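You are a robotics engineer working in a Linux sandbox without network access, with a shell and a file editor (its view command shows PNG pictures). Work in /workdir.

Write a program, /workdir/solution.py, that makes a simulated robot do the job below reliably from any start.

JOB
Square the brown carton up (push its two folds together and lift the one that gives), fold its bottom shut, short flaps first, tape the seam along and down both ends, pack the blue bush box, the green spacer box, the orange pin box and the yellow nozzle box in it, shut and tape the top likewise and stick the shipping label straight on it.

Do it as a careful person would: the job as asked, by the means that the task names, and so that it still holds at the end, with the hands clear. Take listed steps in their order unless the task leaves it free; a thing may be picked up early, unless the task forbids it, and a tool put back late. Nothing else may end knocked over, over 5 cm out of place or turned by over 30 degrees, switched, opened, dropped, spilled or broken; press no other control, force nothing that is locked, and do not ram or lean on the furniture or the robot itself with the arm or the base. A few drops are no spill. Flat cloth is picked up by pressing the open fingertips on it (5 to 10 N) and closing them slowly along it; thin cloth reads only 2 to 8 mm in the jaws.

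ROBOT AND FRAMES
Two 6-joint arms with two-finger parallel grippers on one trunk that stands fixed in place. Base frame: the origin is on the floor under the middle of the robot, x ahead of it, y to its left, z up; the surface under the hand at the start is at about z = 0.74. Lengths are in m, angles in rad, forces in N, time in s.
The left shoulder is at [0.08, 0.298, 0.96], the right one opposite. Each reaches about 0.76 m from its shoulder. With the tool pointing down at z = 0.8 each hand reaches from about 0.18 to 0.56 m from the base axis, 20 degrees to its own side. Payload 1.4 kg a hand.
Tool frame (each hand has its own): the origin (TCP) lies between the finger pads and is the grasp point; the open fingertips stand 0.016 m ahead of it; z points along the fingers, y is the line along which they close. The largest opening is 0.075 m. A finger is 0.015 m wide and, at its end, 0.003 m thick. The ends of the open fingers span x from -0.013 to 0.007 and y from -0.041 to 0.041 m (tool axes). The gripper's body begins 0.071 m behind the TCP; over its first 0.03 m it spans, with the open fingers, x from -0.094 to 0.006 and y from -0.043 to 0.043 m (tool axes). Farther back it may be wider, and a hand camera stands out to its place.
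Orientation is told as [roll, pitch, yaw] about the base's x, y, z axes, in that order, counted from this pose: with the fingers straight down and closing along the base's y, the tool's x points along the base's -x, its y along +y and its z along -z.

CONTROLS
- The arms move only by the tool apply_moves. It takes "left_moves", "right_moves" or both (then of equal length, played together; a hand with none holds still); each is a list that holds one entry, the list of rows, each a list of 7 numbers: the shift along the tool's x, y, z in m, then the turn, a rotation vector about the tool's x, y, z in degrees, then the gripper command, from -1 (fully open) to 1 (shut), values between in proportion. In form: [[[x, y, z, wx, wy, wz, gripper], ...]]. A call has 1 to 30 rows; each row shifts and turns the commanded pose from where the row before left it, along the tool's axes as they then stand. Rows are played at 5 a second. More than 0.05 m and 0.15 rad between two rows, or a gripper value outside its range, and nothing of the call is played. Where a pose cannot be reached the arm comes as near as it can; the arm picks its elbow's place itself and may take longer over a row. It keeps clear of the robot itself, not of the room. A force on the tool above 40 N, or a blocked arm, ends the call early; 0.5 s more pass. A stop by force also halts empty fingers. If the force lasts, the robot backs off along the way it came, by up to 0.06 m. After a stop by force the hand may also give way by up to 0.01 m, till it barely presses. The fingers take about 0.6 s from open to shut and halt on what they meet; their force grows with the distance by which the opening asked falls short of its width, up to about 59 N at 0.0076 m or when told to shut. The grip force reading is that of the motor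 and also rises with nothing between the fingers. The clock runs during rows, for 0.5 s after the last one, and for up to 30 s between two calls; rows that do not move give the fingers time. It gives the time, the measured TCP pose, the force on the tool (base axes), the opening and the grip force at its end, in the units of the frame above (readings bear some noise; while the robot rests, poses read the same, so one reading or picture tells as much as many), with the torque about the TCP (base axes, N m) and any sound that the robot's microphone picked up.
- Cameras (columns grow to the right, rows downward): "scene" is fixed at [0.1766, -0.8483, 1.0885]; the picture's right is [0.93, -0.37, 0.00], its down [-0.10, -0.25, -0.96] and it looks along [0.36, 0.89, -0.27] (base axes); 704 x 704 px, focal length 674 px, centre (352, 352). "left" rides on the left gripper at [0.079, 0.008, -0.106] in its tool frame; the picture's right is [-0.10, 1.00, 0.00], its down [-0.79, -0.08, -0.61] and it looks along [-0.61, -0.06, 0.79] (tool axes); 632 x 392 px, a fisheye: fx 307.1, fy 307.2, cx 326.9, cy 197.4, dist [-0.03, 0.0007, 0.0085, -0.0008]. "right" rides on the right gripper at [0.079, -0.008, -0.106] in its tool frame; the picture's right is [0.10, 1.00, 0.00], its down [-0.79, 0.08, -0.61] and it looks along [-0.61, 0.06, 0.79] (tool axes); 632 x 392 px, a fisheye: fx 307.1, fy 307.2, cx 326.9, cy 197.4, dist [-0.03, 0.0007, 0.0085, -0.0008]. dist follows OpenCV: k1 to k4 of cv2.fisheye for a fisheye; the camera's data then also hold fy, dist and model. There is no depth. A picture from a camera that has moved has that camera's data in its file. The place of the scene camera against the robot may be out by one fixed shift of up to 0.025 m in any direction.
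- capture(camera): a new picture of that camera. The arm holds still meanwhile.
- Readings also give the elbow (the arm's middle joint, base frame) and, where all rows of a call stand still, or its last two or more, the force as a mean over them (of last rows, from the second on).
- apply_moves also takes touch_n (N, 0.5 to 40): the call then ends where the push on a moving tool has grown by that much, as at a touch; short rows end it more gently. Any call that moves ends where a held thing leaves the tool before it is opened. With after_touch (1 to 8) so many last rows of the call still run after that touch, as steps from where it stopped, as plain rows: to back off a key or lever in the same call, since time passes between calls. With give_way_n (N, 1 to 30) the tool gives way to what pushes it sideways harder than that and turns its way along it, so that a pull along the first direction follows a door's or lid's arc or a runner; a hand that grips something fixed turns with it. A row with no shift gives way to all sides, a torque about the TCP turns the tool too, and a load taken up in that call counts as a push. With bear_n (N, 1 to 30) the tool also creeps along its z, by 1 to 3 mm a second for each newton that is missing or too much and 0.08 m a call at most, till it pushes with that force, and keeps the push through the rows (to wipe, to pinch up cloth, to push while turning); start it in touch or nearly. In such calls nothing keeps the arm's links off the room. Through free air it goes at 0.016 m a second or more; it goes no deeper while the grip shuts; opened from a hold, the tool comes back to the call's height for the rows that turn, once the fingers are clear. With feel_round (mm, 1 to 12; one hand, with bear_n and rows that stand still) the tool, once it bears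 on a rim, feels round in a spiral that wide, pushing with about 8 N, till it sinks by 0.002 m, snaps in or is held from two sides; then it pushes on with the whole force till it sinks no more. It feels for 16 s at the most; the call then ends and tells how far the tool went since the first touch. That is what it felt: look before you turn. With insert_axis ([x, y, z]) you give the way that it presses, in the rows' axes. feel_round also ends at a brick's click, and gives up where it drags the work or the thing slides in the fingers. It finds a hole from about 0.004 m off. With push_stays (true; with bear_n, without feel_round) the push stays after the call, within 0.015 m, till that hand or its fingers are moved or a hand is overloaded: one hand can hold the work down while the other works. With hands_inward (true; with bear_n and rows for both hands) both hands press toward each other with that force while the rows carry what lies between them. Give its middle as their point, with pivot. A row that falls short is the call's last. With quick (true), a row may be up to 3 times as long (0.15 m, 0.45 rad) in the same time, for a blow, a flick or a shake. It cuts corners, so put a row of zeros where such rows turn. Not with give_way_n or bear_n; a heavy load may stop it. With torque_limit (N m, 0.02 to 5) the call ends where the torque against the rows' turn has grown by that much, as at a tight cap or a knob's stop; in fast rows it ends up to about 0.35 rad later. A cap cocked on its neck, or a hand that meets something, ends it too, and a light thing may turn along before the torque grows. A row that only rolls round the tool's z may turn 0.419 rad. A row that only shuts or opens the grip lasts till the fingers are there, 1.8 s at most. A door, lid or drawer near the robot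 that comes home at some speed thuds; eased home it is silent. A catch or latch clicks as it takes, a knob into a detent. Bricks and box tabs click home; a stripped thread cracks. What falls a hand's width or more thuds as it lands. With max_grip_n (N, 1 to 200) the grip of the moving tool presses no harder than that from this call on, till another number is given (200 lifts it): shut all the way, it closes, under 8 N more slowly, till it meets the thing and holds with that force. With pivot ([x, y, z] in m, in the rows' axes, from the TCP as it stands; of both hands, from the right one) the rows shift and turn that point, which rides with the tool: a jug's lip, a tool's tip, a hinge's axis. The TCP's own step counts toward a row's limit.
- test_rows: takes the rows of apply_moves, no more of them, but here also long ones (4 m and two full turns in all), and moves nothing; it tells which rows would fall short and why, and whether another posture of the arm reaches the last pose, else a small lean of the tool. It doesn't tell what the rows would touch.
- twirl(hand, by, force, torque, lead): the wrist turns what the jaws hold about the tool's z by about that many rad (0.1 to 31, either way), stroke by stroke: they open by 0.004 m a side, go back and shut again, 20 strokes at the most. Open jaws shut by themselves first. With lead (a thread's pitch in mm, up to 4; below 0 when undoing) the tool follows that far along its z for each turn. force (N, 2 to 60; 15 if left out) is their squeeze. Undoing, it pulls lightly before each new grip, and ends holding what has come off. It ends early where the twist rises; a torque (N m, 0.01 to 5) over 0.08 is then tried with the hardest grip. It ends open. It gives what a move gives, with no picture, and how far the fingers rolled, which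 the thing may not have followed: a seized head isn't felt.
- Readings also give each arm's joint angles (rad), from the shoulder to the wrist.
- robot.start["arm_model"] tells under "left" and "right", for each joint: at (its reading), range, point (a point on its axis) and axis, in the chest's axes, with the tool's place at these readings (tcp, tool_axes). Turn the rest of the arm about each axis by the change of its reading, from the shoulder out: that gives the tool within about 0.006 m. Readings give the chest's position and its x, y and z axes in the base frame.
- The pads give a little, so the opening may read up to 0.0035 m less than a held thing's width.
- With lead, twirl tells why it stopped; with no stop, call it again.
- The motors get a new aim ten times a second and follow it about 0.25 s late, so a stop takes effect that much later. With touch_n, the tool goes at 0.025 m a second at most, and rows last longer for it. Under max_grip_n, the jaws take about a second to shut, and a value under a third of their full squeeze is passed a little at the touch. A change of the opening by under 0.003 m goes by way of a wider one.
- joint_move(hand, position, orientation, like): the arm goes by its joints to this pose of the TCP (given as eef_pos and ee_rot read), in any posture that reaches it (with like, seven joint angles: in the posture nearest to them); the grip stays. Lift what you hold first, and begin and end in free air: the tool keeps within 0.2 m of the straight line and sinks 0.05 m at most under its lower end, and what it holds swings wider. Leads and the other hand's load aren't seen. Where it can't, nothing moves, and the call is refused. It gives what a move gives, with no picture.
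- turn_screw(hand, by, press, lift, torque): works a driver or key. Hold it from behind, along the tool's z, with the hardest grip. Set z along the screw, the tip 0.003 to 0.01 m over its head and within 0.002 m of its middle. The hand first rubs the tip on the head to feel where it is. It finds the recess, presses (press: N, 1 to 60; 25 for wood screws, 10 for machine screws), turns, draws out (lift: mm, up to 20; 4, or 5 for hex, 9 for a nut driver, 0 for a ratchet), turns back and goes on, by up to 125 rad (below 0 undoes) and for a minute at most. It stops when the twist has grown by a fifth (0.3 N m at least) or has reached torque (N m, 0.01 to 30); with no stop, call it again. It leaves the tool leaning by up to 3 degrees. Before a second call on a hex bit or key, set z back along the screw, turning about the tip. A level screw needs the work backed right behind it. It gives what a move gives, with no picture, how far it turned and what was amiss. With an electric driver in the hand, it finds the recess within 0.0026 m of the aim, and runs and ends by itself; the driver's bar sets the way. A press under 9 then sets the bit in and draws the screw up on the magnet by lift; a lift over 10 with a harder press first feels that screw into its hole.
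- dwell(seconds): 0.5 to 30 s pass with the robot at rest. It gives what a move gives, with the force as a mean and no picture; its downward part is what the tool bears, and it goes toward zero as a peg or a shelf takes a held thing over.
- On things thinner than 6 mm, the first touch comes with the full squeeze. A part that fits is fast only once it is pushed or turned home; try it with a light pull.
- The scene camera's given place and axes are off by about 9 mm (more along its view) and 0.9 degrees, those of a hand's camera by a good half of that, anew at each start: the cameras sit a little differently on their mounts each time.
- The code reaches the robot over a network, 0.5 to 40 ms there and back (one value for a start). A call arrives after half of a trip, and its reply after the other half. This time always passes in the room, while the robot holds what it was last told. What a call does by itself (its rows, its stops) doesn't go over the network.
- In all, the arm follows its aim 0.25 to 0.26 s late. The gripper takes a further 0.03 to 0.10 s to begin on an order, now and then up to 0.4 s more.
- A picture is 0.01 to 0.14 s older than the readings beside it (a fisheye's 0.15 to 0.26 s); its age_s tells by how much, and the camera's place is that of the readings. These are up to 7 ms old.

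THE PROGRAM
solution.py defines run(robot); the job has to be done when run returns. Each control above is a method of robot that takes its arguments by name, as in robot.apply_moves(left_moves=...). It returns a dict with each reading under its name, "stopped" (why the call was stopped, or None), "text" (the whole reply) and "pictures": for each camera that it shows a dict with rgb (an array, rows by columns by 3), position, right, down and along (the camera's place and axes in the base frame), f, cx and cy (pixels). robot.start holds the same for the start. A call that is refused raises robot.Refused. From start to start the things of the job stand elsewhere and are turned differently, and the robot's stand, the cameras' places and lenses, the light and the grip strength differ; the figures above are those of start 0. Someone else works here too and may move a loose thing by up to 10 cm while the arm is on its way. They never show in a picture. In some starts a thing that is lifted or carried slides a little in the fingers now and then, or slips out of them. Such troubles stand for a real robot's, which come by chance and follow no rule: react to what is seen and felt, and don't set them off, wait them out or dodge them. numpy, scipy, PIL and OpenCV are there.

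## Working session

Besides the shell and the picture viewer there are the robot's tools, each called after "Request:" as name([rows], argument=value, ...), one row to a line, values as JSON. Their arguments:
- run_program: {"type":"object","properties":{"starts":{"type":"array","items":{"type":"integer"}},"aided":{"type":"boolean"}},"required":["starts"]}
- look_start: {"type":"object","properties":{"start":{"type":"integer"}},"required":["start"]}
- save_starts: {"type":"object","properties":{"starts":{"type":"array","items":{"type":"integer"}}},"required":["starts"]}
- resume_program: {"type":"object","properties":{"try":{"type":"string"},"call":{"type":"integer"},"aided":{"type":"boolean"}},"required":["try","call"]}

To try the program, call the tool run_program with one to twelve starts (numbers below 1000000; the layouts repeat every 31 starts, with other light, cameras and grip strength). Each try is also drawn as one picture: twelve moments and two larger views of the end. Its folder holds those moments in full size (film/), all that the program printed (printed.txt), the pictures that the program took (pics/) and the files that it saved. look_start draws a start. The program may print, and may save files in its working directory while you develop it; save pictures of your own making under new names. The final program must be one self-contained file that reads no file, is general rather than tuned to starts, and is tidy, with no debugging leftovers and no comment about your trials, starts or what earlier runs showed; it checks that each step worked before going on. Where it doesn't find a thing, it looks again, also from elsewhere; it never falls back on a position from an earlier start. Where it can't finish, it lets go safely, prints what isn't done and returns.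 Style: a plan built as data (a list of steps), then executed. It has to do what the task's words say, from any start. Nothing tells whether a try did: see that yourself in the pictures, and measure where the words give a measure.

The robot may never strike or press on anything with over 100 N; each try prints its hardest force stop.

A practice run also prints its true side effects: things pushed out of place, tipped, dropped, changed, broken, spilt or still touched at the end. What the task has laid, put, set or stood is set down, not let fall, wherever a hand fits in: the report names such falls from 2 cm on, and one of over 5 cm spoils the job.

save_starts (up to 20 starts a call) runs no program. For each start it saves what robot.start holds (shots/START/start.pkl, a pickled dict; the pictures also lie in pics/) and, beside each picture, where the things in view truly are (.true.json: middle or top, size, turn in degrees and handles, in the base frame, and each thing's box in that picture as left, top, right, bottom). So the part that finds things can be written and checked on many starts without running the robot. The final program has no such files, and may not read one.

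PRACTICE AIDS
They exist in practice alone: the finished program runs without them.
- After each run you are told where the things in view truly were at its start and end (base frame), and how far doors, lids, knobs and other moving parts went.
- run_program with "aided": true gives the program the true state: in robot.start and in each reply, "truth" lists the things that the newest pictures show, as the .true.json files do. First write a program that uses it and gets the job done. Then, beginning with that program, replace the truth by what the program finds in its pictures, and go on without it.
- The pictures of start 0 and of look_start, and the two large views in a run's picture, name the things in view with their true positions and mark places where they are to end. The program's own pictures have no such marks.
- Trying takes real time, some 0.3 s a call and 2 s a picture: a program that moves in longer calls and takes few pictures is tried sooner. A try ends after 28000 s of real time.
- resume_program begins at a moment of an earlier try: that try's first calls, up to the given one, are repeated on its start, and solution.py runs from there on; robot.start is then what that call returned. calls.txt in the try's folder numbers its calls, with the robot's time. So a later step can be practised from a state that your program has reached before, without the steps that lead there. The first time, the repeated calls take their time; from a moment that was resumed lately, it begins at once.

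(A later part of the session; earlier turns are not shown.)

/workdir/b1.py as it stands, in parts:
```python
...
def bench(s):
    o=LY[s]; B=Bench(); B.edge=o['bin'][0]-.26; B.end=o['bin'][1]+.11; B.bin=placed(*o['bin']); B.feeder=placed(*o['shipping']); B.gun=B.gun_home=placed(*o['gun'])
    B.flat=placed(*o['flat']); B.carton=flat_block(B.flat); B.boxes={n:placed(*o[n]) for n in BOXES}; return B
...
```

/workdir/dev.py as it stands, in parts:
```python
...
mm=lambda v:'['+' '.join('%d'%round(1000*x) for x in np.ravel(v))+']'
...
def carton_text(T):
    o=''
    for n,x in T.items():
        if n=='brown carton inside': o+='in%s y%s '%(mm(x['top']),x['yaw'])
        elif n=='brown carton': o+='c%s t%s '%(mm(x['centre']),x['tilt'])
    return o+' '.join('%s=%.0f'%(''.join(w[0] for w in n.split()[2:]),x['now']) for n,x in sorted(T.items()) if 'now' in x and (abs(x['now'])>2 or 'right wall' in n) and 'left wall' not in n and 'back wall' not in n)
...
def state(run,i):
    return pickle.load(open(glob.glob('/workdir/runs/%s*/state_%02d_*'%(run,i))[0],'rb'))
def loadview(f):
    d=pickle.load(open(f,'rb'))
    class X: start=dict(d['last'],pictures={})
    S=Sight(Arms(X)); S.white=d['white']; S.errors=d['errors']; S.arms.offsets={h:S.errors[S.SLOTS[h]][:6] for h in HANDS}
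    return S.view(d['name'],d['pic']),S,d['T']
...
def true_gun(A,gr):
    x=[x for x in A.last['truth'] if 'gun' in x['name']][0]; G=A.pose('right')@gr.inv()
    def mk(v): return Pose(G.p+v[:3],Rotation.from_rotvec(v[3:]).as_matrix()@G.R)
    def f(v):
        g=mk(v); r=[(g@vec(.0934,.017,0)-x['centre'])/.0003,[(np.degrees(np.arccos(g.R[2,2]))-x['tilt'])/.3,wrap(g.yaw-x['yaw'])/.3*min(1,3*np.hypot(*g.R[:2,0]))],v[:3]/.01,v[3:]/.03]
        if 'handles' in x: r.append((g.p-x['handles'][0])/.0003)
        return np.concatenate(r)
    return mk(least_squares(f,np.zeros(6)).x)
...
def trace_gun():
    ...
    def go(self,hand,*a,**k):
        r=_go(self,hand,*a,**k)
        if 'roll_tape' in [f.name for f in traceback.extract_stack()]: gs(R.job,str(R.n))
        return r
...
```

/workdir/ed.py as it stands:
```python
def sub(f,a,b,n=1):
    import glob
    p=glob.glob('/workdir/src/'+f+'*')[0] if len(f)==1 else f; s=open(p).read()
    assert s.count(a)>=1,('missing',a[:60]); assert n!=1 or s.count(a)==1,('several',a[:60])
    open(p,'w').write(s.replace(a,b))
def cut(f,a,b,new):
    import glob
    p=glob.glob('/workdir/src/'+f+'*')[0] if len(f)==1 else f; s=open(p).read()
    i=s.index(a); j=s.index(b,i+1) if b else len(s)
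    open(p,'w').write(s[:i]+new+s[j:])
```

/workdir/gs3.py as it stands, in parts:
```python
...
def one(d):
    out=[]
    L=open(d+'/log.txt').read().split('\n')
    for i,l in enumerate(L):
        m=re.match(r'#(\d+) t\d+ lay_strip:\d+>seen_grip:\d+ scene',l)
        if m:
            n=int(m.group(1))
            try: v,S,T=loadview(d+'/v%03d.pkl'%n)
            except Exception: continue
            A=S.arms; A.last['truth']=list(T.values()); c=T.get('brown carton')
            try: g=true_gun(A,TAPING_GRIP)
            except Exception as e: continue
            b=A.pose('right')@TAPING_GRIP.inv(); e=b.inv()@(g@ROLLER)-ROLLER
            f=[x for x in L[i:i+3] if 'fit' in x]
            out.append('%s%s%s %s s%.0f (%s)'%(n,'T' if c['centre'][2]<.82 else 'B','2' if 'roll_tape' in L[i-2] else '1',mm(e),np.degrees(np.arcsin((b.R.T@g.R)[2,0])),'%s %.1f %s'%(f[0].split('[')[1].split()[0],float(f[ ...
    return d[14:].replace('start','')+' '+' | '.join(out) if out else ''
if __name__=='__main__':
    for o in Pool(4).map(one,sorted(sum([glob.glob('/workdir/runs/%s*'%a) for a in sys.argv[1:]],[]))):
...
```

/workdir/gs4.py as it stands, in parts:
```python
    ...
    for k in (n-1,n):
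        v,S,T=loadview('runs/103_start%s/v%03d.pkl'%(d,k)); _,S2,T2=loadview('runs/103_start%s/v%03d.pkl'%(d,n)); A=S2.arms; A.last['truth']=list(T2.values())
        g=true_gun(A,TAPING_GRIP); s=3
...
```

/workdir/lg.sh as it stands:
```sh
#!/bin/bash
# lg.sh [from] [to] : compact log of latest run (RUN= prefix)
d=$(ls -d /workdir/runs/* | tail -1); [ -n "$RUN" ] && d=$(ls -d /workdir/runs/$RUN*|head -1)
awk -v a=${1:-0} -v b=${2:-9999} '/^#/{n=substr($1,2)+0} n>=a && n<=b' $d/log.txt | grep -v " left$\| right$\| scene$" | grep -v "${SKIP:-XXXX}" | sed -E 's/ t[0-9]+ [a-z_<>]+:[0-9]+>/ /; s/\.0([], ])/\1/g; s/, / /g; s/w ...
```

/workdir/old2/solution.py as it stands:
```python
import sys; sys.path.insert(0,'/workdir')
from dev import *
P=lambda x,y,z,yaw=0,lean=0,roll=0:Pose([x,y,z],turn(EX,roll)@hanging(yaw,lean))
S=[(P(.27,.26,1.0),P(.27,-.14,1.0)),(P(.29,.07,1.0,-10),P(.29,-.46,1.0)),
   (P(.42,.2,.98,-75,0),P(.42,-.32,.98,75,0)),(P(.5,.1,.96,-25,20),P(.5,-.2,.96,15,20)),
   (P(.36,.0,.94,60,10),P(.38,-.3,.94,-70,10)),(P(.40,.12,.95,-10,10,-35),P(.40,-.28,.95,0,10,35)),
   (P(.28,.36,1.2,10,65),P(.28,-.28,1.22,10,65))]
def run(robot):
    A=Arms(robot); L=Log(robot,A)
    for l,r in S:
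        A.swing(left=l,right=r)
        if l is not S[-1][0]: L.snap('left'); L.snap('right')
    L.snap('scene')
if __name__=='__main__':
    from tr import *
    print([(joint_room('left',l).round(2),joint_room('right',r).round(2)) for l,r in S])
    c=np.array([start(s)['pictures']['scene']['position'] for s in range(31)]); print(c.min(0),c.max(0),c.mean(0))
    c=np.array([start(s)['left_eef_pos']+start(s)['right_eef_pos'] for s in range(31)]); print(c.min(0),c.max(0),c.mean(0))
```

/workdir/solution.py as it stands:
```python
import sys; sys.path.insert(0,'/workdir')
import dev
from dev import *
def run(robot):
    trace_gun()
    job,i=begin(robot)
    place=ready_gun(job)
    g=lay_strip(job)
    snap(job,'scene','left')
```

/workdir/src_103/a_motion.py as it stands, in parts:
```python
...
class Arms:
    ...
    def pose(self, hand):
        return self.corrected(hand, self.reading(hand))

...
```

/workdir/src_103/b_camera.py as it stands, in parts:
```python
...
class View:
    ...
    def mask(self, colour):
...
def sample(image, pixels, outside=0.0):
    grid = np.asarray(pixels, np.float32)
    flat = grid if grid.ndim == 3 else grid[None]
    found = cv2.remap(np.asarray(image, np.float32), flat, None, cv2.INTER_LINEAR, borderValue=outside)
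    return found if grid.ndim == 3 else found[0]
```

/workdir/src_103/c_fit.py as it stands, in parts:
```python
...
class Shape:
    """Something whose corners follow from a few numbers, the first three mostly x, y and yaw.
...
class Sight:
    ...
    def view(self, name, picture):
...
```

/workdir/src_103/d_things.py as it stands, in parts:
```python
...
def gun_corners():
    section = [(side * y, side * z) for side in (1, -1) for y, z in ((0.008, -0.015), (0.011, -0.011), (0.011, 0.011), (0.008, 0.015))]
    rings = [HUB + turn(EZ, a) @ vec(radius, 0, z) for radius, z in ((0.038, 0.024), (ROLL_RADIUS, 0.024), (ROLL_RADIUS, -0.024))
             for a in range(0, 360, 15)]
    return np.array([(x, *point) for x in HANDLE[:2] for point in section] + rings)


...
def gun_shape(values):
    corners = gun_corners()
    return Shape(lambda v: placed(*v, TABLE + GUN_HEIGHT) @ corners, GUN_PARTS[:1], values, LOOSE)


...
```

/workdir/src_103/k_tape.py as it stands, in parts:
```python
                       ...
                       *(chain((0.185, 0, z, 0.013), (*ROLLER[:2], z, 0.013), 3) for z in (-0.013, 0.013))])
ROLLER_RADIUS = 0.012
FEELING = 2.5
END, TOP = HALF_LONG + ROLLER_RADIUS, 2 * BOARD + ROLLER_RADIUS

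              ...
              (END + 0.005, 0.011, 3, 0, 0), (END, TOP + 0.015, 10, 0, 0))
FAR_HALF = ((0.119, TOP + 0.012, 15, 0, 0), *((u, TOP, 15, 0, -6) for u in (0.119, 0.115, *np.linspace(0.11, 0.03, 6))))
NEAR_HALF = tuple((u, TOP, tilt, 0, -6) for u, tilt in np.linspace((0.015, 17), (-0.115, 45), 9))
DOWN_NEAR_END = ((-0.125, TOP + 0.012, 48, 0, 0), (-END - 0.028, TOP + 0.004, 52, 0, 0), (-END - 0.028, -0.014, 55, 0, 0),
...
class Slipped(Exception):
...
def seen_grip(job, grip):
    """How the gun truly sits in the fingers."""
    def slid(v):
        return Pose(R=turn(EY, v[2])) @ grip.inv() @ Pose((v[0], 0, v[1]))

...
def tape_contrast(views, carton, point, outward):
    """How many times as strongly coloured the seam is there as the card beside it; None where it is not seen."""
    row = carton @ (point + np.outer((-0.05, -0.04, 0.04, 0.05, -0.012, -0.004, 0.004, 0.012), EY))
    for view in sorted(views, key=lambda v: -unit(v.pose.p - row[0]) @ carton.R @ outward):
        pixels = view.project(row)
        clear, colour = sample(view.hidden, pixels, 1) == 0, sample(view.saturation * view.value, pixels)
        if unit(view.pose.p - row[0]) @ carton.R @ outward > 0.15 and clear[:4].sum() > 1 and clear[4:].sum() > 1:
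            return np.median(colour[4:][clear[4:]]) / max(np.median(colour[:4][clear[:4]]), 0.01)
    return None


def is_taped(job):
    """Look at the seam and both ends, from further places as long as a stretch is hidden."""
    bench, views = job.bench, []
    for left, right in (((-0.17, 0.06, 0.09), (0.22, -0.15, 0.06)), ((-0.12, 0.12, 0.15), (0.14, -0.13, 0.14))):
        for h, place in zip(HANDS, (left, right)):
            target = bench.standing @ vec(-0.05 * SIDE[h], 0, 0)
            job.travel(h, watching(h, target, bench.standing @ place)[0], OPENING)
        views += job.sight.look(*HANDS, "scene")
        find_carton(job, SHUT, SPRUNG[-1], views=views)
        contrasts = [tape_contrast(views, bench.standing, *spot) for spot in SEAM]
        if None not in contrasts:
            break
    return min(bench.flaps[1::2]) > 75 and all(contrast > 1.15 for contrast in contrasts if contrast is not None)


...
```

View /workdir/m.png

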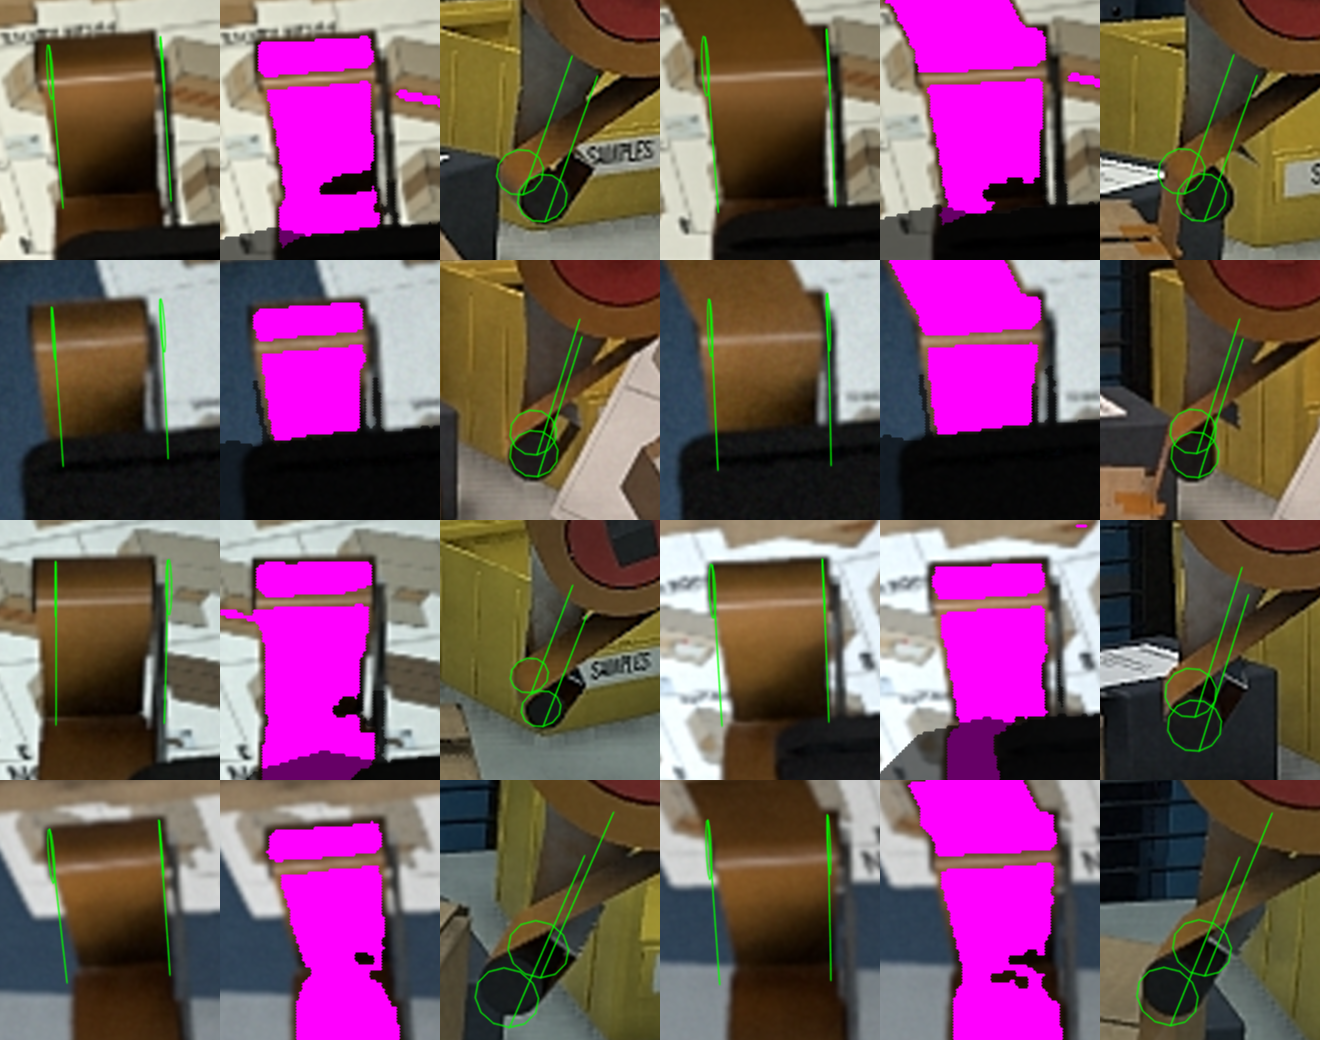

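```bash
cd /workdir && cat > e.py <<'E'
from ed import *
sub('k','''    corners = gun_corners()
    shape = Shape(lambda v: slid(v) @ corners, GUN_PARTS, (0, 0, 0), (0.01, 0.001, 6), "right")''','''    corners = np.vstack([gun_corners(), FREE_TAPE])
    parts = [(colour, faces + [(-4, -3, -2, -1)] * (colour == "tape")) for colour, faces in GUN_PARTS]
    shape = Shape(lambda v: slid(v) @ corners, parts, (0, 0, 0), (0.01, 0.001, 6), "right")''')
sub('k','''ROLLER_RADIUS = 0.012
''','''ROLLER_RADIUS = 0.012
FREE_TAPE = ((0.225, -0.039, -0.024), (0.225, -0.039, 0.024), (0.179, 0.05, 0.024), (0.179, 0.05, -0.024))
''')
E
python3 e.py; cat > gs5.py <<'E'
import sys,re; sys.path.insert(0,'/workdir')
from dev import *
from multiprocessing import Pool
def one(d):
    out=[];E=[]
    L=open(d+'/log.txt').read().split('\n'); grip=TAPING_GRIP
    for i,l in enumerate(L):
        m=re.match(r'#(\d+) t\d+ lay_strip:\d+>seen_grip:\d+ scene',l)
        if m:
            n=int(m.group(1)); second='roll_tape' in L[i-2]
            try: v,S,T=loadview(d+'/v%03d.pkl'%n); vl=loadview(d+'/v%03d.pkl'%(n-1))[0]
            except Exception: continue
            A=S.arms; A.last['truth']=list(T.values()); c=T.get('brown carton')
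            try: g=true_gun(A,TAPING_GRIP)
            except Exception as e: continue
            S.look=lambda *a:[vl,v]
            class J: sight=S
            grip=seen_grip(J,grip if second else TAPING_GRIP)
            b=A.pose('right')@grip.inv(); e=b.inv()@(g@ROLLER)-ROLLER; E.append(e)
            out.append('%s%s%s'%('T' if c['centre'][2]<.82 else 'B','2' if second else '1',mm(e[[0,2]])))
    return (d[14:].replace('start','')+' '+' '.join(out) if out else ''),E
if __name__=='__main__':
    EE=[]
    for o,E in Pool(4).map(one,sorted(sum([glob.glob('/workdir/runs/%s*'%a) for a in sys.argv[1:]],[]))):
        if o: print(o); EE+=E
    print(mm(np.mean(EE,0)),mm(np.std(EE,0)))
E
python3 gs5.py 098_ 102_ 103_
```

```text
098_18 B1[1 0] B2[0 0]
098_19 B1[0 -8] B2[-1 -5] T1[2 -5] T2[1 -5]
098_20 B1[-1 5] B2[-1 4] T1[-1 6] T2[-2 6]
098_22 B1[-1 8] B2[-1 7] T1[0 6] T2[-1 6] T1[-1 7] T2[-1 6]
098_23 B1[-1 1] B2[0 2] T1[-1 4] T2[-2 4]
098_25 B1[-1 1] B2[-1 1] T1[-2 4] T2[-1 1]
098_26 B1[-3 2] B2[0 2] T1[0 1] T2[0 1]
098_27 B1[-1 5] B2[-1 4] T1[-2 4] T2[-1 4]
098_28 B1[1 -16] B2[1 -13] T1[2 -17] T2[2 -15]
098_29 B1[1 -1] B2[0 0] T1[1 0] T2[1 0]
098_30 B1[1 -2] B2[1 -1] T1[2 0] T2[1 1]
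098_55 B1[3 -13] B2[2 -9]
102_1 B1[-1 0] B2[-1 -2]
102_126 B1[-1 5] B2[-2 7] T1[-2 6] T2[-3 7]
102_127 B1[0 3] B2[0 8] T1[-1 8] T2[-1 5]
102_128 B1[-2 9] B2[-2 9]
102_129 B1[-1 2] B2[-1 5] T1[-1 4] T2[-2 4]
102_130 B1[-1 -10] B2[-1 -8] T1[0 -6] T2[-1 -2]
102_138 B1[-1 -10] B2[0 -6] T1[0 -8] T2[0 -6]
102_139 B1[-3 13] B2[-3 11] T1[-2 11] T2[-3 12]
102_145 B1[-2 11] B2[-1 10]
102_148 B1[0 -9] B2[1 -7] T1[2 -7] T2[1 -7]
103_128 B1[-2 6] B2[-2 9] T1[-2 8] T2[-1 9]
103_137 B1[-3 2] B2[-1 2] T1[0 -2] T2[0 -2]
103_145 B1[1 6] B2[-1 9] B1[0 9] B2[0 9] T1[1 2] T2[-1 7]
103_155 B1[-1 6] B2[-1 5] T1[-1 4] T2[-1 6]
103_162 B1[-3 -7] B2[-2 -7] T1[-1 -3] T2[-1 -4]
103_163 B1[-1 2] B2[-1 2] T1[-1 2] T2[-1 1] T1[-1 3] T2[-1 4] T1[-3 6] T2[-1 4] T1[-1 4] T2[-1 4] T1[-1 5] T2[-1 5]
103_164 B1[0 -5] B2[-1 -2] T1[-1 -3] T2[-1 -2]
103_165 B1[-3 3] B2[-3 1] T1[-1 0] T2[-2 2]
103_166 B1[-2 -6] B2[-2 -4] T1[1 -6] T2[0 -2] T1[0 -3] T2[0 -3] T1[0 -5] T2[0 -3] T1[1 -5] T2[0 -3]
103_167 B1[-2 -6] B2[-2 -3] T1[-1 -4] T2[-1 -3]
103_171 B1[-2 11] B2[-2 6] T1[-1 7] T2[-2 2]
103_172 B1[-1 6] B2[-1 5] T1[-2 9] T2[-1 7]
[-1 -3 1] [1 4 6]
```

```bash
cd /workdir && cat > e.py <<'E'
from ed import *
sub('k','''FAR_HALF = ((0.119, TOP + 0.012, 15, 0, 0), *((u, TOP, 15, 0, -6) for u in (0.119, 0.115, *np.linspace(0.11, 0.03, 6))))
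NEAR_HALF = tuple((u, TOP, tilt, 0, -6)''','''FAR_HALF = ((0.119, TOP + 0.012, 15, 0, 0), *((u, TOP, 15, 0, -7) for u in (0.116, 0.112, *np.linspace(0.104, 0.03, 6))))
NEAR_HALF = tuple((u, TOP, tilt, 0, -7)''')
E
python3 e.py; grep -n "contrast" runs/103_start145/log.txt runs/103_start162/log.txt | cut -c1-250
```

```text
runs/103_start145/log.txt:336:2.17 2.09 2.08 2.13 2.08 2.10 2.06 2.06 2.09 2.08 2.04 0.13 1.86 1.89 1.86 1.58 1.49 1.45 contrast
runs/103_start145/log.txt:431:2.15 2.12 2.10 2.12 2.11 2.10 2.06 2.05 2.07 2.07 2.04 2.08 1.96 1.86 1.79 1.56 1.48 1.45 contrast
runs/103_start145/log.txt:781:2.14 2.10 2.12 2.12 2.10 2.11 2.08 2.06 2.05 2.03 1.84 2.00 1.73 1.62 1.44 1.51 1.50 1.47 contrast
runs/103_start162/log.txt:342:2.04 1.99 2.00 1.96 1.89 1.83 1.75 1.70 1.69 1.65 1.67 2.02 1.92 1.98 1.98 1.83 1.80 1.69 contrast
runs/103_start162/log.txt:739:1.95 1.92 1.89 1.86 1.81 1.75 1.69 1.61 1.61 1.59 1.58 2.00 1.67 1.70 1.16 1.68 1.65 1.58 contrast
```

Request:
resume_program(try="103_start163", call=519, aided=true)

```text
start 163: the program ran to its end; ended at 883 s after 67 calls; force stops 0; side effects: pk gun is still touched; picture: runs/105_start163/film.png
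truly, at the start (base frame, m): brown carton middle [0.429, -0.156, 0.742], turned -88.0 degrees; blue bush box middle [0.325, 0.036, 0.759], turned 89.0 degrees; brown carton inside top [0.385, -0.158, 0.828], turned -88.0 degrees; green spacer box middle [0.316, 0.168, 0.757], turned -171.0 degrees; orange pin box middle [0.476, 0.079, 0.755], turned 73.0 degrees; yellow nozzle box middle [0.469, 0.175, 0.758], turned 50.0 degrees; shipping label middle [0.618, 0.064, 0.815], turned -71.0 degrees; brown carton left bottom flap middle [0.338, -0.125, 0.749], turned to 0.0 degrees (shut 90.0, open 0.0); brown carton front bottom flap middle [0.336, -0.16, 0.742], turned to 0.0 degrees (shut 90.0, open 0.0); brown carton left wall middle [0.428, -0.121, 0.749], turned to 2.0 degrees (shut 90.0, open 0.0); notes bin middle [0.52, 0.315, 0.802], turned -90.0 degrees; brown carton back bottom flap middle [0.342, -0.33, 0.752], turned to 0.0 degrees (shut 90.0, open 0.0); brown carton left top flap middle [0.518, -0.118, 0.749], turned to 0.0 degrees (shut 90.0, open 0.0); brown carton right bottom flap middle [0.347, -0.365, 0.745], turned to -0.0 degrees (shut 90.0, open 0.0); brown carton front top flap middle [0.523, -0.152, 0.742], turned to 0.0 degrees (shut 90.0, open 0.0); brown carton back wall middle [0.436, -0.326, 0.752], turned to 178.0 degrees (shut 90.0, open 0.0)
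truly, at the end (base frame, m): brown carton middle [0.381, -0.206, 0.792], turned 156.0 degrees; shipping label middle [0.618, 0.064, 0.815], turned -71.0 degrees; red tape gun middle [0.259, -0.06, 1.083], turned -25.0 degrees; brown carton back wall middle [0.448, -0.046, 0.792], turned to 91.6 degrees (shut 90.0, open 0.0); brown carton back top flap middle [0.43, -0.085, 0.843], turned to 90.3 degrees (shut 90.0, open 0.0); brown carton right top flap middle [0.343, -0.093, 0.835], turned to 96.0 degrees (shut 90.0, open 0.0); label feeder middle [0.642, 0.072, 0.777], turned -71.0 degrees; brown carton front top flap middle [0.399, -0.167, 0.843], turned to 90.2 degrees (shut 90.0, open 0.0); brown carton right wall middle [0.303, -0.076, 0.792], turned to 88.4 degrees (shut 90.0, open 0.0); brown carton left wall middle [0.526, -0.176, 0.792], turned to 88.4 degrees (shut 90.0, open 0.0); brown carton front bottom flap middle [0.399, -0.167, 0.742], turned to 90.0 degrees (shut 90.0, open 0.0); notes bin middle [0.52, 0.315, 0.802], turned -90.0 degrees; samples bin middle [0.86, 0.21, 0.802], turned 0.0 degrees
truly, parts that move: brown carton left bottom flap turns from 90 (shut) to 0 (open) degrees: 0 at the start, 0 to 0 on the way, 0 at the end; brown carton front bottom flap turns from 90 (shut) to 0 (open) degrees: 0 at the start, 0 to 90 on the way, 90 at the end; brown carton left wall turns from 90 (shut) to 0 (open) degrees: 2 at the start, 2 to 88.4 on the way, 88.4 at the end; brown carton back bottom flap turns from 90 (shut) to 0 (open) degrees: 0 at the start, 0 to 0 on the way, 0 at the end; brown carton left top flap turns from 90 (shut) to 0 (open) degrees: 0 at the start, 0 to 90 on the way, 90 at the end; brown carton right bottom flap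 turns from 90 (shut) to 0 (open) degrees: -0 at the start, -0 to 89.8 on the way, 89.7 at the end; brown carton front top flap turns from 90 (shut) to 0 (open) degrees: 0 at the start, 0 to 90.3 on the way, 90.2 at the end; brown carton back wall turns from 90 (shut) to 0 (open) degrees: 178 at the start, 91.6 to 178 on the way, 91.6 at the end
from 103_start163/state_14_519_795.4.pk 0.0005
```

```bash
cd /workdir; sed -n 11,32p runs/105_start163/gun.txt; grep -n "fit" runs/105_start163/log.txt | head; ./lg.sh 2>/dev/null | head -0; grep -n "is_taped" runs/103_start145/log.txt | cut -c1-60 | head -8
```

```text
540 r[139 -12 18] true[136 -3 12] s0 h1 t3 c[-3 -87 -47]  E[0 0 -1]
541 r[133 -13 41] true[133 -5 35] s0 h-1 t10 c[-3 -87 -47]  E[0 1 -2]
544 r[118 -9 37] true[117 -2 32] s-0 h0 t15 c[-3 -87 -47]  E[1 1 -2]
545 r[108 -14 20] true[108 -5 17] s0 h-1 t14 c[-3 -87 -47]  E[1 1 -7]
546 r[113 -8 19] true[113 0 17] s-0 h0 t15 c[-3 -87 -47]  E[1 1 -10]
547 r[111 -7 19] true[113 2 17] s-1 h-1 t16 c[-3 -87 -47]  E[0 -1 -7]
548 r[94 -10 19] true[94 -2 17] s-0 h1 t17 c[-3 -87 -47] heard: rip E[-1 -2 -5]
549 r[74 -10 19] true[76 -2 17] s-0 h-0 t17 c[-3 -87 -47]  E[-1 0 -6]
550 r[58 -9 19] true[59 -2 17] s0 h1 t17 c[-3 -87 -47]  E[-1 -1 -6]
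551 r[42 -10 19] true[44 -2 17] s0 h1 t17 c[-3 -87 -47] heard: rip E[-1 0 -7]
552 r[29 -9 19] true[32 -1 17] s0 h0 t17 c[-3 -87 -47] heard: rip E[-1 -1 -5]
554 r[11 -9 19] true[12 -1 17] s-0 h-0 t18 c[-3 -87 -47] heard: rip E[-1 -1 -6]
555 r[-6 -9 18] true[-5 -1 17] s-0 h-0 t22 c[-3 -87 -47] heard: rip E[-1 -1 -5]
556 r[-21 -10 18] true[-18 -2 17] s-0 h-0 t26 c[-3 -87 -47]  E[-1 -1 -5]
557 r[-39 -11 18] true[-37 -1 17] s-0 h-1 t28 c[-3 -87 -47] heard: rip E[0 1 -8]
558 r[-54 -10 18] true[-50 -1 17] s-0 h-0 t32 c[-3 -87 -47] heard: rip E[0 0 -7]
559 r[-71 -9 17] true[-67 -1 17] s-0 h-0 t36 c[-3 -87 -47] heard: rip E[0 0 -7]
560 r[-87 -10 17] true[-83 0 17] s-0 h-0 t40 c[-3 -87 -47] heard: rip E[0 -1 -7]
561 r[-104 -10 16] true[-101 -1 17] s0 h-0 t43 c[-3 -87 -47]  E[2 2 -9]
562 r[-119 -10 16] true[-115 -1 17] s-0 h-0 t47 c[-3 -87 -47] heard: rip E[0 0 -7]
566 r[-131 -9 34] true[-129 -1 34] s0 h0 t49 c[-3 -87 -47]  E[1 1 -1]
567 r[-170 -10 26] true[-169 0 25] s-0 h1 t52 c[-3 -87 -47]  E[3 2 -2]
3:   fit red [401 -601] [30.0] a0.89 n118
12:   fit red [6 0] [-3.768] a0.76 n98
27:   fit red [0 1] [0.691] a0.77 n89
329:#282 t416 is_taped:303>travel:78 |l [310 7 1016] F[1 -2 
330:#283 t422 is_taped:303>travel:78 |r [504 -410 948] F[2 0
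331:#284 t424 is_taped:303>travel:78 |r [540 -370 972] F[-6 
332:#285 t424 tape_seam:322>is_taped:304 left
333:#286 t424 tape_seam:322>is_taped:304 right
334:#287 t424 tape_seam:322>is_taped:304 scene
424:#370 t544 is_taped:303>travel:78 |l [314 8 1016] F[2 -1 
425:#371 t551 is_taped:303>travel:78 |r [508 -411 946] F[-5 
```

```bash
cd /workdir && cat > e.py <<'E'
from ed import *
sub('k','''        clear, colour = sample(view.hidden, pixels, 1) == 0, sample(view.saturation * view.value, pixels)
''','''        clear = sample(view.hidden | ~view.mask("card"), pixels, 1) == 0
        colour = sample(view.saturation * view.value, pixels)
''')
sub('k','''    return min(bench.flaps[1::2]) > 75 and all(contrast > 1.15 for contrast in contrasts if contrast is not None)
''','''    seen = [contrast for contrast in contrasts if contrast is not None]
    return min(bench.flaps[1::2]) > 75 and len(seen) > 0.7 * len(SEAM) and min(seen) > 1.15
''')
E
python3 e.py; cat src/g_job.py src/m_label.py src/z_plan.py
```

```text
# Place, yaw, lean and roll of the left and the right hand for each pair of survey pictures.
SURVEY = (((0.27, 0.26, 1.0, 0, 0, 0), (0.27, -0.14, 1.0, 0, 0, 0)),
          ((0.29, 0.07, 1.0, -10, 0, 0), (0.32, -0.51, 1.0, 0, 5, 0)),
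          ((0.42, 0.2, 0.98, -75, 0, 0), (0.42, -0.32, 0.98, 75, 0, 0)),
          ((0.5, 0.1, 0.96, -25, 20, 0), (0.5, -0.2, 0.96, 15, 20, 0)),
          ((0.36, 0.0, 0.94, 60, 10, 0), (0.38, -0.3, 0.94, -70, 10, 0)),
          ((0.4, 0.12, 0.95, -10, 10, -35), (0.4, -0.28, 0.95, 0, 10, 35)))


def resting(hand):
    return Pose((0.27, 0.33 * SIDE[hand], 1.02), hanging(-15 * SIDE[hand], 15))


def steepest(profile, first):
    """Where a profile, sampled from `first` on, rises most."""
    return first + CELL * (np.argmax(np.convolve(profile, np.repeat((1, -1), 8), "valid")) + 7.5)


class Job:
    """The robot with what it knows; moves it through free air and finds things."""

    def __init__(self, robot):
        self.arms = Arms(robot)
        self.sight = Sight(self.arms)
        self.bench = Bench()
        self.loads = dict.fromkeys(HANDS)

    def balls(self, hand, pose):
        balls = arm_balls(hand, pose, round(max(self.arms.gap[hand], self.arms.width(hand)), 3))
        return balls if self.loads[hand] is None else np.vstack([balls, carried(pose, self.loads[hand])])

    def route(self, hand, goal):
        """The poses by way of which the hand gets to the goal with most room."""
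        obstacles, other = self.bench.obstacles(), HANDS[hand == "left"]
        other_arm = self.balls(other, self.arms.aim(other))

        def room(q):
            pose = arm_pose(hand, q)
            balls = self.balls(hand, pose)
            own = min(body_gap(hand, pose, part) for part in (gripper_balls(0.0), self.loads[hand]) if part is not None)
            return np.array([thing.clearance(balls) for thing in obstacles] + [ball_gap(balls, other_arm) - 0.01, own])

        def lifted(pose, up, back):
            return reachable_angles(hand, pose.moved(up * EZ - back * turn(EZ, bearing(hand, pose.p)) @ EX))

        ways = ((0, 0), (0.06, 0), (0.13, 0.02), (0.05, 0.09), (0.22, 0.05), (0.16, 0.14), (0.32, 0.1))
        stops = [lifted(pose, *way) for pose in (self.arms.aim(hand), goal) for way in ways]
        first, last = 0, len(ways)
        at_ends = [room(stops[first]), room(stops[last])]

        @lru_cache(maxsize=None)
        def lack(a, b):
            worst = 0.0
            for q in np.linspace(stops[a], stops[b], 2 + int(np.abs(stops[a] - stops[b]).max() / 0.07)):
                wanted = [np.minimum(rooms - 0.002 + 0.05 * np.abs(q - stops[end]).max(), 0.025)
                          for rooms, end in zip(at_ends, (first, last))]
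                worst = max(worst, np.max(np.minimum(*wanted) - room(q)))
            return worst

        best = None
        for a, b in sorted(product(range(last), range(last, 2 * last)), key=sum):
            short = max(lack(first, a), lack(a, b), lack(b, last))
            if best is None or short < best[0] - 0.001:
                best = (short, a, b)
            if short < 0.001:
                break
        return [arm_pose(hand, stops[i]) for i in best[1:] if i not in (first, last)] + [goal]

    def travel(self, hand, goal, gap=None):
        """Move through free air; after a knock, rise and try again. Ends early where a load slips out."""
        arms = self.arms
        for _ in range(3):
            legs = [{hand: pose} for pose in self.route(hand, goal)]
            if gap is not None:
                legs[-1][hand + "_gap"] = gap
            trouble = arms.swing(*legs)
            if not trouble and self.loads[hand] is None:
                arms.settle(hand)
            if not trouble or arms.lag(hand, goal) < 0.015 or self.has_lost(hand):
                return
            homeward = unit((resting(hand).p - arms.aim(hand).p) * (1, 1, 0))
            arms.go(hand, arms.aim(hand).moved(0.02 * homeward + 0.05 * EZ), speed=0.1)
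        raise Failed(f"the {hand} arm is held up on its way")

    def travel_both(self, goals, gaps):
        """Move one hand after the other, first the one that is more in the other's way."""
        def room(hand):
            other = HANDS[hand == "left"]
            return min(ball_gap(self.balls(hand, goals[hand]), self.balls(other, self.arms.aim(other))), 0.08)

        order = sorted(HANDS, key=room, reverse=True)
        if room(order[0]) < 0.025:
            self.travel(order[1], resting(order[1]))
        for h in order:
            self.travel(h, goals[h], gaps[h] if isinstance(gaps, dict) else gaps)

    def has_lost(self, hand):
        told = "left the tool" in (self.arms.last.get("stopped") or "")
        return self.loads[hand] is not None and (told or self.arms.width(hand) < 0.012)

    def go_and_see(self, hand, target, distance, elsewhere=False):
        """Bring the hand to where its camera has a good view of the target."""
        now, other = self.arms.aim(hand).p, HANDS[hand == "left"]
        obstacles, other_arm = self.bench.obstacles(), self.balls(other, self.arms.aim(other))
        choices = []
        for radius, aside, z in product((0.2, 0.28, 0.36, 0.44), (0, 20, -20, 40, -40, 60, -60), (-0.04, 0.03, 0.1)):
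            place = shoulder(hand) + turn(EZ, bearing(hand, target) + aside) @ vec(radius, 0, z)
            pose, poor = watching(hand, target, place)
            poor += 3 * abs(np.linalg.norm(pose @ CAMERA - target) - distance) + 2 * max(0, 0.05 - SIDE[hand] * place[1])
            poor += bool(self.bench.screens(pose @ CAMERA, target, 0.02)) + self.bench.carton.screens(pose @ CAMERA, target, 0.02)
            choices.append((poor - z + elsewhere * (np.linalg.norm(place - now) < 0.11), pose))
        for _, pose in sorted(choices, key=lambda choice: choice[0]):
            balls = self.balls(hand, pose)
            if min(thing.clearance(balls) for thing in obstacles) > 0.03 and ball_gap(balls, other_arm) > 0.05:
                return self.travel(hand, pose)
        return None

    def pattern(self, name, floor=TABLE):
        """What to search for: layers, the shape to fit, the yaws to try and the least score."""
        if name in BOXES:
            form = (name, self.bench.sizes[name], self.bench.label_up[name], floor)
            return box_layers(*form), partial(box_shape, *form), range(0, 180, 12), 0.25
        return {"flat": (flat_layers(), flat_shape, range(-60, 61, 5), 0.4),
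                "gun": (gun_layers(), gun_shape, range(-180, 180, 6), 0.25),
                "feeder": (feeder_layers(), feeder_shape, range(-48, 49, 8), 0.2)}[name]

    def spot(self, name, views, near=None, within=0.13):
        """The thing's shape as the views show it, or None."""
        layers, shape_at, yaws, least = self.pattern(name, TABLE if near is None else near.p[2])
        region = WORKTOP
        if near is not None:
            for view in views * (name in BOXES):
                view.hidden |= view.paint(face for thing in self.bench.screens(view.pose.p, near.p, 0.03) for face in thing.faces())
            shape = shape_at((*near.p[:2], near.yaw))
            self.sight.fit(views, [shape], (20, 10, 5, 3))
            if shape.agreement > 0.7:
                return shape
            region = grown(np.repeat(near.p[:2], 2), within + 1.42 * max(np.abs(layer[3]).max() for layer in layers))
            region = (max(region[0], self.bench.edge - 0.01), *region[1:])
        values, score = search([v for v in views if v.name in HANDS], layers, region, yaws)
        shape = shape_at(values)
        self.sight.fit(views, [shape])
        return shape if score > least and shape.agreement > 0.35 else None

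    def find(self, name, hand, near):
        """Where the thing is: looks from where the hand stands, then from further back."""
        views = []
        for distance in (None, 0.28, 0.34, 0.4):
            if distance:
                self.go_and_see(hand, near.p, distance, elsewhere=True)
            views += self.sight.look(hand)
            shape = self.spot(name, views[-1:], near) or (distance and self.spot(name, views))
            if shape:
                return placed(*shape.values, near.p[2])
        raise Failed(f"the {name} {'box ' * (name in BOXES)}is not to be seen")


def survey(job):
    """Look the table over, learn how the cameras and joints are off, and find everything."""
    arms, sight, bench = job.arms, job.sight, job.bench
    views = []
    for pair in SURVEY:
        poses = {h: Pose(p[:3], turn(EX, p[5]) @ hanging(*p[3:5])) for h, p in zip(HANDS, pair)}
        arms.swing({**poses, "left_gap": OPENING, "right_gap": OPENING})
        views += sight.look(*HANDS)
    arms.swing({h: resting(h) for h in HANDS})
    scene, fingers = sight.look("scene"), [finger_shape(h) for h in HANDS]
    sight.fit(views, fingers, (30, 15, 6, 3), learn=True)
    values, _ = search(views, flat_layers(), WORKTOP, range(-60, 61, 5))
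    sight.fit(views + scene, fingers + [flat_shape(values)], (30, 15, 8, 4), learn=True)
    for view in views + scene:
        sight.hide_arms(view)
    shapes = {name: job.spot(name, views) for name in ("flat", "gun", "feeder", *BOXES)}
    for hand, y in (("left", 0.3), ("left", 0.05), ("right", -0.55), ("right", -0.25)):
        if not all(shapes.values()):
            arms.swing({hand: watching(hand, vec(0.6, y, TABLE), vec(0.4, y, 1.02))[0]})
            views += sight.look(hand)
            arms.swing({hand: resting(hand)})
            shapes = {name: shape or job.spot(name, views[-1:]) or job.spot(name, views) for name, shape in shapes.items()}
    if not all(shapes.values()):
        raise Failed("not found: " + ", ".join(name for name in shapes if not shapes[name]))
    sight.fit(views + scene, fingers + list(shapes.values()), (8, 4, 3), learn=True)
    bench.flat, bench.feeder = shapes["flat"].place, shapes["feeder"].place
    bench.gun = shapes["gun"].place
    bench.boxes = {name: shapes[name].place for name in BOXES}
    bench.carton = flat_block(bench.flat)
    bench.bin = placed(*search(views, bin_layers(), WORKTOP, range(-20, 21, 10))[0])
    bench.edge = steepest(evidence(views, "white", level_grid((0.15, 0.45, -0.6, 0.3), TABLE)).mean(0), 0.15)
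    strip = level_grid((bench.edge + 0.01, bench.edge + 0.15, 0.25, 0.65), TABLE)
    bench.end = steepest(-evidence(views, "white", strip).mean(1), 0.25)
    bench.roll = placed(*search(views, roll_layers(), (bench.edge, bench.edge + 0.28, -0.95, bench.gun.p[1] - 0.1), [0])[0])
    bench.choose_places()


LABEL_BITE, LABEL_GAP = 0.012, 0.03
LABEL_FREE = LABEL[1] - LABEL[0] - LABEL_BITE
LABEL_SPOT = Pose((0, -0.042, 2 * BOARD - 0.001))


def label_grip(roll, skew, across):
    """The fingers on the label's free end, in the label's axes; their pads bend it without twisting it."""
    return fingertip(vec(LABEL[0] + LABEL_BITE, across, 0), turn(EY, 22 + 0.1 * abs(skew)) @ hanging(skew, 90) @ turn(EZ, roll))


def peeling(label, grip):
    """The hand's way to the label, and up and back with it."""
    return [label @ grip.moved(vec(x, 0, z))
            for x, z in ((-0.04, 0.014), (-0.02, 0.004), (0, 0.003), (0.004, 0.03), (0.02, 0.07), (0.02, 0.11), (-0.03, 0.12))]


def laying(spot, grip):
    """The hand's way down with the label, whose far edge comes to rest first."""
    return [spot @ grip.moved(vec(LABEL_FREE * (1 - cos(angle)), 0, LABEL_FREE * sin(angle) + above))
            for angle, above in ((42, 0.025), (42, 0), (30, 0), (18, 0), (4, 0))]


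def on_label(spot, along, across=0.0, above=0.0):
    return spot @ fingertip(vec(along, across, above), hanging(90, 10))


def lookout(carton):
    return watching("right", carton @ LABEL_SPOT.p, carton @ vec(0.09, -0.15, 0.15))[0]


def lying_label(job, views, guess, leeway):
    """Where a flat label lies, its height within about `leeway` of the guess; None where there is none."""
    shape = Shape(lambda v: placed(*v) @ rectangle(*LABEL), [("white", quads(0, 1))],
                  (*guess.p[:2], guess.yaw, guess.p[2]), (*LOOSE, leeway))
    job.sight.fit(views, [shape], (20, 10, 5, 3))
    return placed(*shape.values) if shape.agreement > 0.6 else None


def label_slip(job, views, grip):
    """How the label, which droops from the left hand, has slid out and turned about the fingertips."""
    def slid(x, y, yaw, z, twist):
        return placed(x, y, yaw, z).moved(grip @ TIP) @ Pose(R=turn(turn(EY, 24) @ EX, twist)) @ Pose(-(grip @ TIP))

    def build(v):
        slopes = np.array([(cos(angle), 0, -sin(angle)) for angle in vec(0.55, 0.8, 1, 1.1) * v[5]])
        spine = np.cumsum(np.vstack([LABEL[0] * EX, slopes * LABEL[1] / 2]), axis=0)
        return grip.inv() @ slid(*v[:5]) @ np.vstack([spine + y * EY for y in LABEL[2:]])

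    parts = [("white", [(i, i + 1, i + 6, i + 5) for i in range(4)])]
    shapes = [Shape(build, parts, (x, y, 0, -0.003, twist, 39), (0.015, 0.015, 10, 0.01, 8, 4), "left")
              for x, y, twist in product((0.006, -0.01), (0.006, -0.014), (-12, 0, 12))]
    for shape in shapes:
        job.sight.fit(views, [shape], (25, 12, 6, 3))
    shape = max(shapes, key=lambda shape: shape.agreement)
    return slid(*shape.values[:5] * (1, 0, 1, 0, 0)) if shape.agreement > 0.55 and shape.doubt[2] < 1.5 else Pose()


def choose_label_grip(bench, carton):
    """The margin and the grip with which the left hand can peel the label off and lay it on a carton that stands there."""
    others = bench.obstacles("label", "carton")

    def room(grip):
        ways = ((peeling(bench.feeder.moved(FEEDER[5] * EZ), grip), LABEL_GAP, others + [standing_block(carton, 0, 2 * HALF_SHUT)]),
                (laying(carton @ LABEL_SPOT, grip), 0.0, others))
        return min(margin("left", pose, gap, obstacles) for way, gap, obstacles in ways for pose in way)

    grips = (label_grip(roll, skew, across - 0.0004 * skew) for across in (0, 0.012, -0.012)
             for skew in (0, -15, 15, -30, 30, -45, 45, -60) for roll in (90, -90) if abs(across - 0.0004 * skew) < 0.026)
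    return first_good(((room(grip), grip) for grip in grips), 0.015)


def drag_carton(job, goal):
    """Slide the shut carton along with the right hand's fingertips pressed on its top."""
    arms, bench = job.arms, job.bench
    touch = fingertip(2 * BOARD * EZ, hanging(35, 8))
    job.travel("right", (bench.standing @ touch).moved(0.07 * EZ), OPENING)
    find_carton(job, SHUT)
    start = bench.standing
    arms.go("right", (start @ touch).moved(0.02 * EZ))
    met = start.inv() @ arms.bear("right", start @ touch, -10 * EZ)
    pull = 4 * (goal.p - start.p) / max(start.apart(goal)[0], 0.04) - 10 * EZ
    arms.go("right", *(loaded("right", start.toward(goal, share) @ met, pull) for share in np.linspace(0, 1, 6)),
            loaded("right", goal @ met, -5 * EZ), goal @ met, (goal @ met).moved(0.11 * EZ), speed=0.07, spin=25)
    bench.stand(goal, SHUT)
    find_carton(job, SHUT)


def clear_way_to_label(job):
    """Slide the carton aside, if the left hand needs its room to get at the label."""
    bench = job.bench
    places = [placed(bench.work.p[0], bench.work.p[1] - shift, bench.work.yaw - angle, bench.standing.p[2])
              for angle in (0, 16, 32) for shift in (0.06, 0.1, 0.13, 0.16)]
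    for _ in range(3):
        now = choose_label_grip(bench, bench.standing)[0]
        if now > 0.01:
            return
        free = (p for p in places if min(thing.clearance(standing_block(p).rim()) for thing in bench.fixtures()) > 0.03)
        room, goal = first_good(((choose_label_grip(bench, place.moved(0.025 * EY))[0], place) for place in free), 0.015)
        if room < now + 0.004:
            return
        drag_carton(job, goal)


def take_label(job):
    """Pinch the label's free end and peel it off the feeder; returns how it sits in the left hand."""
    arms, bench = job.arms, job.bench
    for _ in range(5):
        job.go_and_see("left", bench.feeder.p + FEEDER[5] * EZ, 0.26)
        bench.feeder = job.find("feeder", "left", bench.feeder)
        clear_way_to_label(job)
        job.travel("right", lookout(bench.standing).moved(-0.08 * EY), OPENING)
        label, grip = bench.feeder.moved(FEEDER[5] * EZ), choose_label_grip(bench, bench.standing)[1]
        job.travel("left", peeling(label, grip)[-1], LABEL_GAP)
        views = job.sight.look("left")
        shape = feeder_shape((*label.p[:2], label.yaw))
        job.sight.fit(views, [shape])
        if shape.agreement < 0.25 or shape.place.apart(bench.feeder)[0] > 0.02:
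            continue
        label = shape.place.moved(FEEDER[5] * EZ)
        way = peeling(lying_label(job, views, label, 0.006) or label, grip)
        arms.go("left", way[0], speed=0.12)
        arms.play([{"left": way[1]}, {"left": way[2]}, {"left_gap": 0.0, "rows": 5}], speed=0.06)
        if arms.width("left") < 0.002:
            arms.go("left", *way[3:], speed=0.05)
            if evidence(job.sight.look("left"), "dark", label @ level_grid((-0.02, 0.05, -0.033, 0.033), 0)).mean() > -0.1:
                return grip
        arms.play([{"left_gap": LABEL_GAP, "rows": 3}, {"left": way[0]}], speed=0.06)
    raise Failed("the label cannot be taken")


def stick_label(job):
    """Lay the label along one top flap, hold it down while the left hand lets go, and press it on all over."""
    arms, bench = job.arms, job.bench
    grip = take_label(job)
    job.travel("left", laying(bench.standing @ LABEL_SPOT, grip)[0].moved(0.02 * EZ))
    arms.play([{"left": laying(bench.standing @ LABEL_SPOT, grip)[0], "right": lookout(bench.standing)}], speed=0.1)
    views = job.sight.look("right", "scene")
    find_carton(job, SHUT, views=views, free=("right",))
    spot = bench.standing @ LABEL_SPOT
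    way = laying(spot, label_slip(job, views, grip).inv() @ grip)
    arms.go("left", *way, speed=0.05)
    arms.go("right", on_label(spot, 0.045, 0, 0.03), gap=0.0)
    met = arms.bear("right", on_label(spot, 0.045), -7 * EZ)
    spot = spot.moved(met.p - on_label(spot, 0.045).p)

    def dab(*at):
        return [on_label(spot, *at, 0.012), *[loaded("right", on_label(spot, *at), -9 * EZ)] * 3, on_label(spot, *at, 0.012)]

    arms.go("right", dab(0.045)[-1], *dab(0.02)[:-1], speed=0.08)
    arms.play([{"left_gap": 0.012, "rows": 3}, {"left": way[-1].moved(spot.R @ vec(-0.03, 0, 0.003)), "speed": 0.03},
               {"left": way[-1].moved(spot.R @ vec(-0.06, 0.04, 0.06))}])
    job.travel("left", resting("left"), OPENING)
    arms.play([{"right": on_label(spot, 0.02, 0, 0.02), "rows": 3}, {"right_gap": 0.049, "rows": 3}])
    arms.go("right", *(pose for at in product((0.02, 0, -0.02), (0, -0.026, 0.026)) for pose in dab(*at)), speed=0.08)
    arms.go("right", lookout(bench.standing), gap=OPENING)
    views = job.sight.look("right", "scene")
    find_carton(job, SHUT, views=views)
    label = lying_label(job, views, bench.standing @ LABEL_SPOT, 0.002)
    if not label or abs(wrap(label.yaw - bench.standing.yaw)) > 5:
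        raise Failed("the label does not lie straight on the carton")


def stand_clear(job):
    """Put down what is still held, and take both hands out of the way."""
    arms, bench = job.arms, job.bench
    if bench.gun_home and not bench.gun and holds_gun(job):
        lay_gun(job, *bench.gun_taken)
    for h in HANDS:
        if job.loads[h] is not None and not job.has_lost(h):
            arms.go(h, arms.aim(h).moved((TABLE + 0.03 - arms.aim(h).p[2]) * EZ), touch_n=10)
        job.loads[h] = None
        arms.play([{h + "_gap": min(OPENING, arms.width(h) + 0.015), "rows": 3}])
        job.travel(h, resting(h), OPENING)


PLAN = [
    ("look the table over", survey),
    ("make room for the carton", make_room),
    ("square the carton up", square_up),
    ("stand it bottom up", stand_bottom_up),
    ("bring it to the working place", steer),
    ("fold the bottom shut", fold_flaps),
    ("tape the bottom", tape_seam),
    ("turn the carton over", turn_over),
    ("bring it to the working place again", steer),
    ("pack the blue bush box", pack, "blue"),
    ("pack the green spacer box", pack, "green"),
    ("pack the orange pin box", pack, "orange"),
    ("pack the yellow nozzle box", pack, "yellow"),
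    ("fold the top shut", fold_flaps),
    ("tape the top", tape_seam),
    ("put the tape gun back", return_gun),
    ("stick the label on", stick_label),
    ("take the hands clear", stand_clear),
]


def run(robot):
    job = Job(robot)
    for number, (_, step, *details) in enumerate(PLAN):
        try:
            step(job, *details)
        except (Failed, robot.Refused) as trouble:
            print(f"Stopped: {trouble}.")
            print("Not done: " + "; ".join(title for title, *_ in PLAN[number:]) + ".")
            with suppress(Failed, robot.Refused):
                stand_clear(job)
            return
    print("Done.")
```

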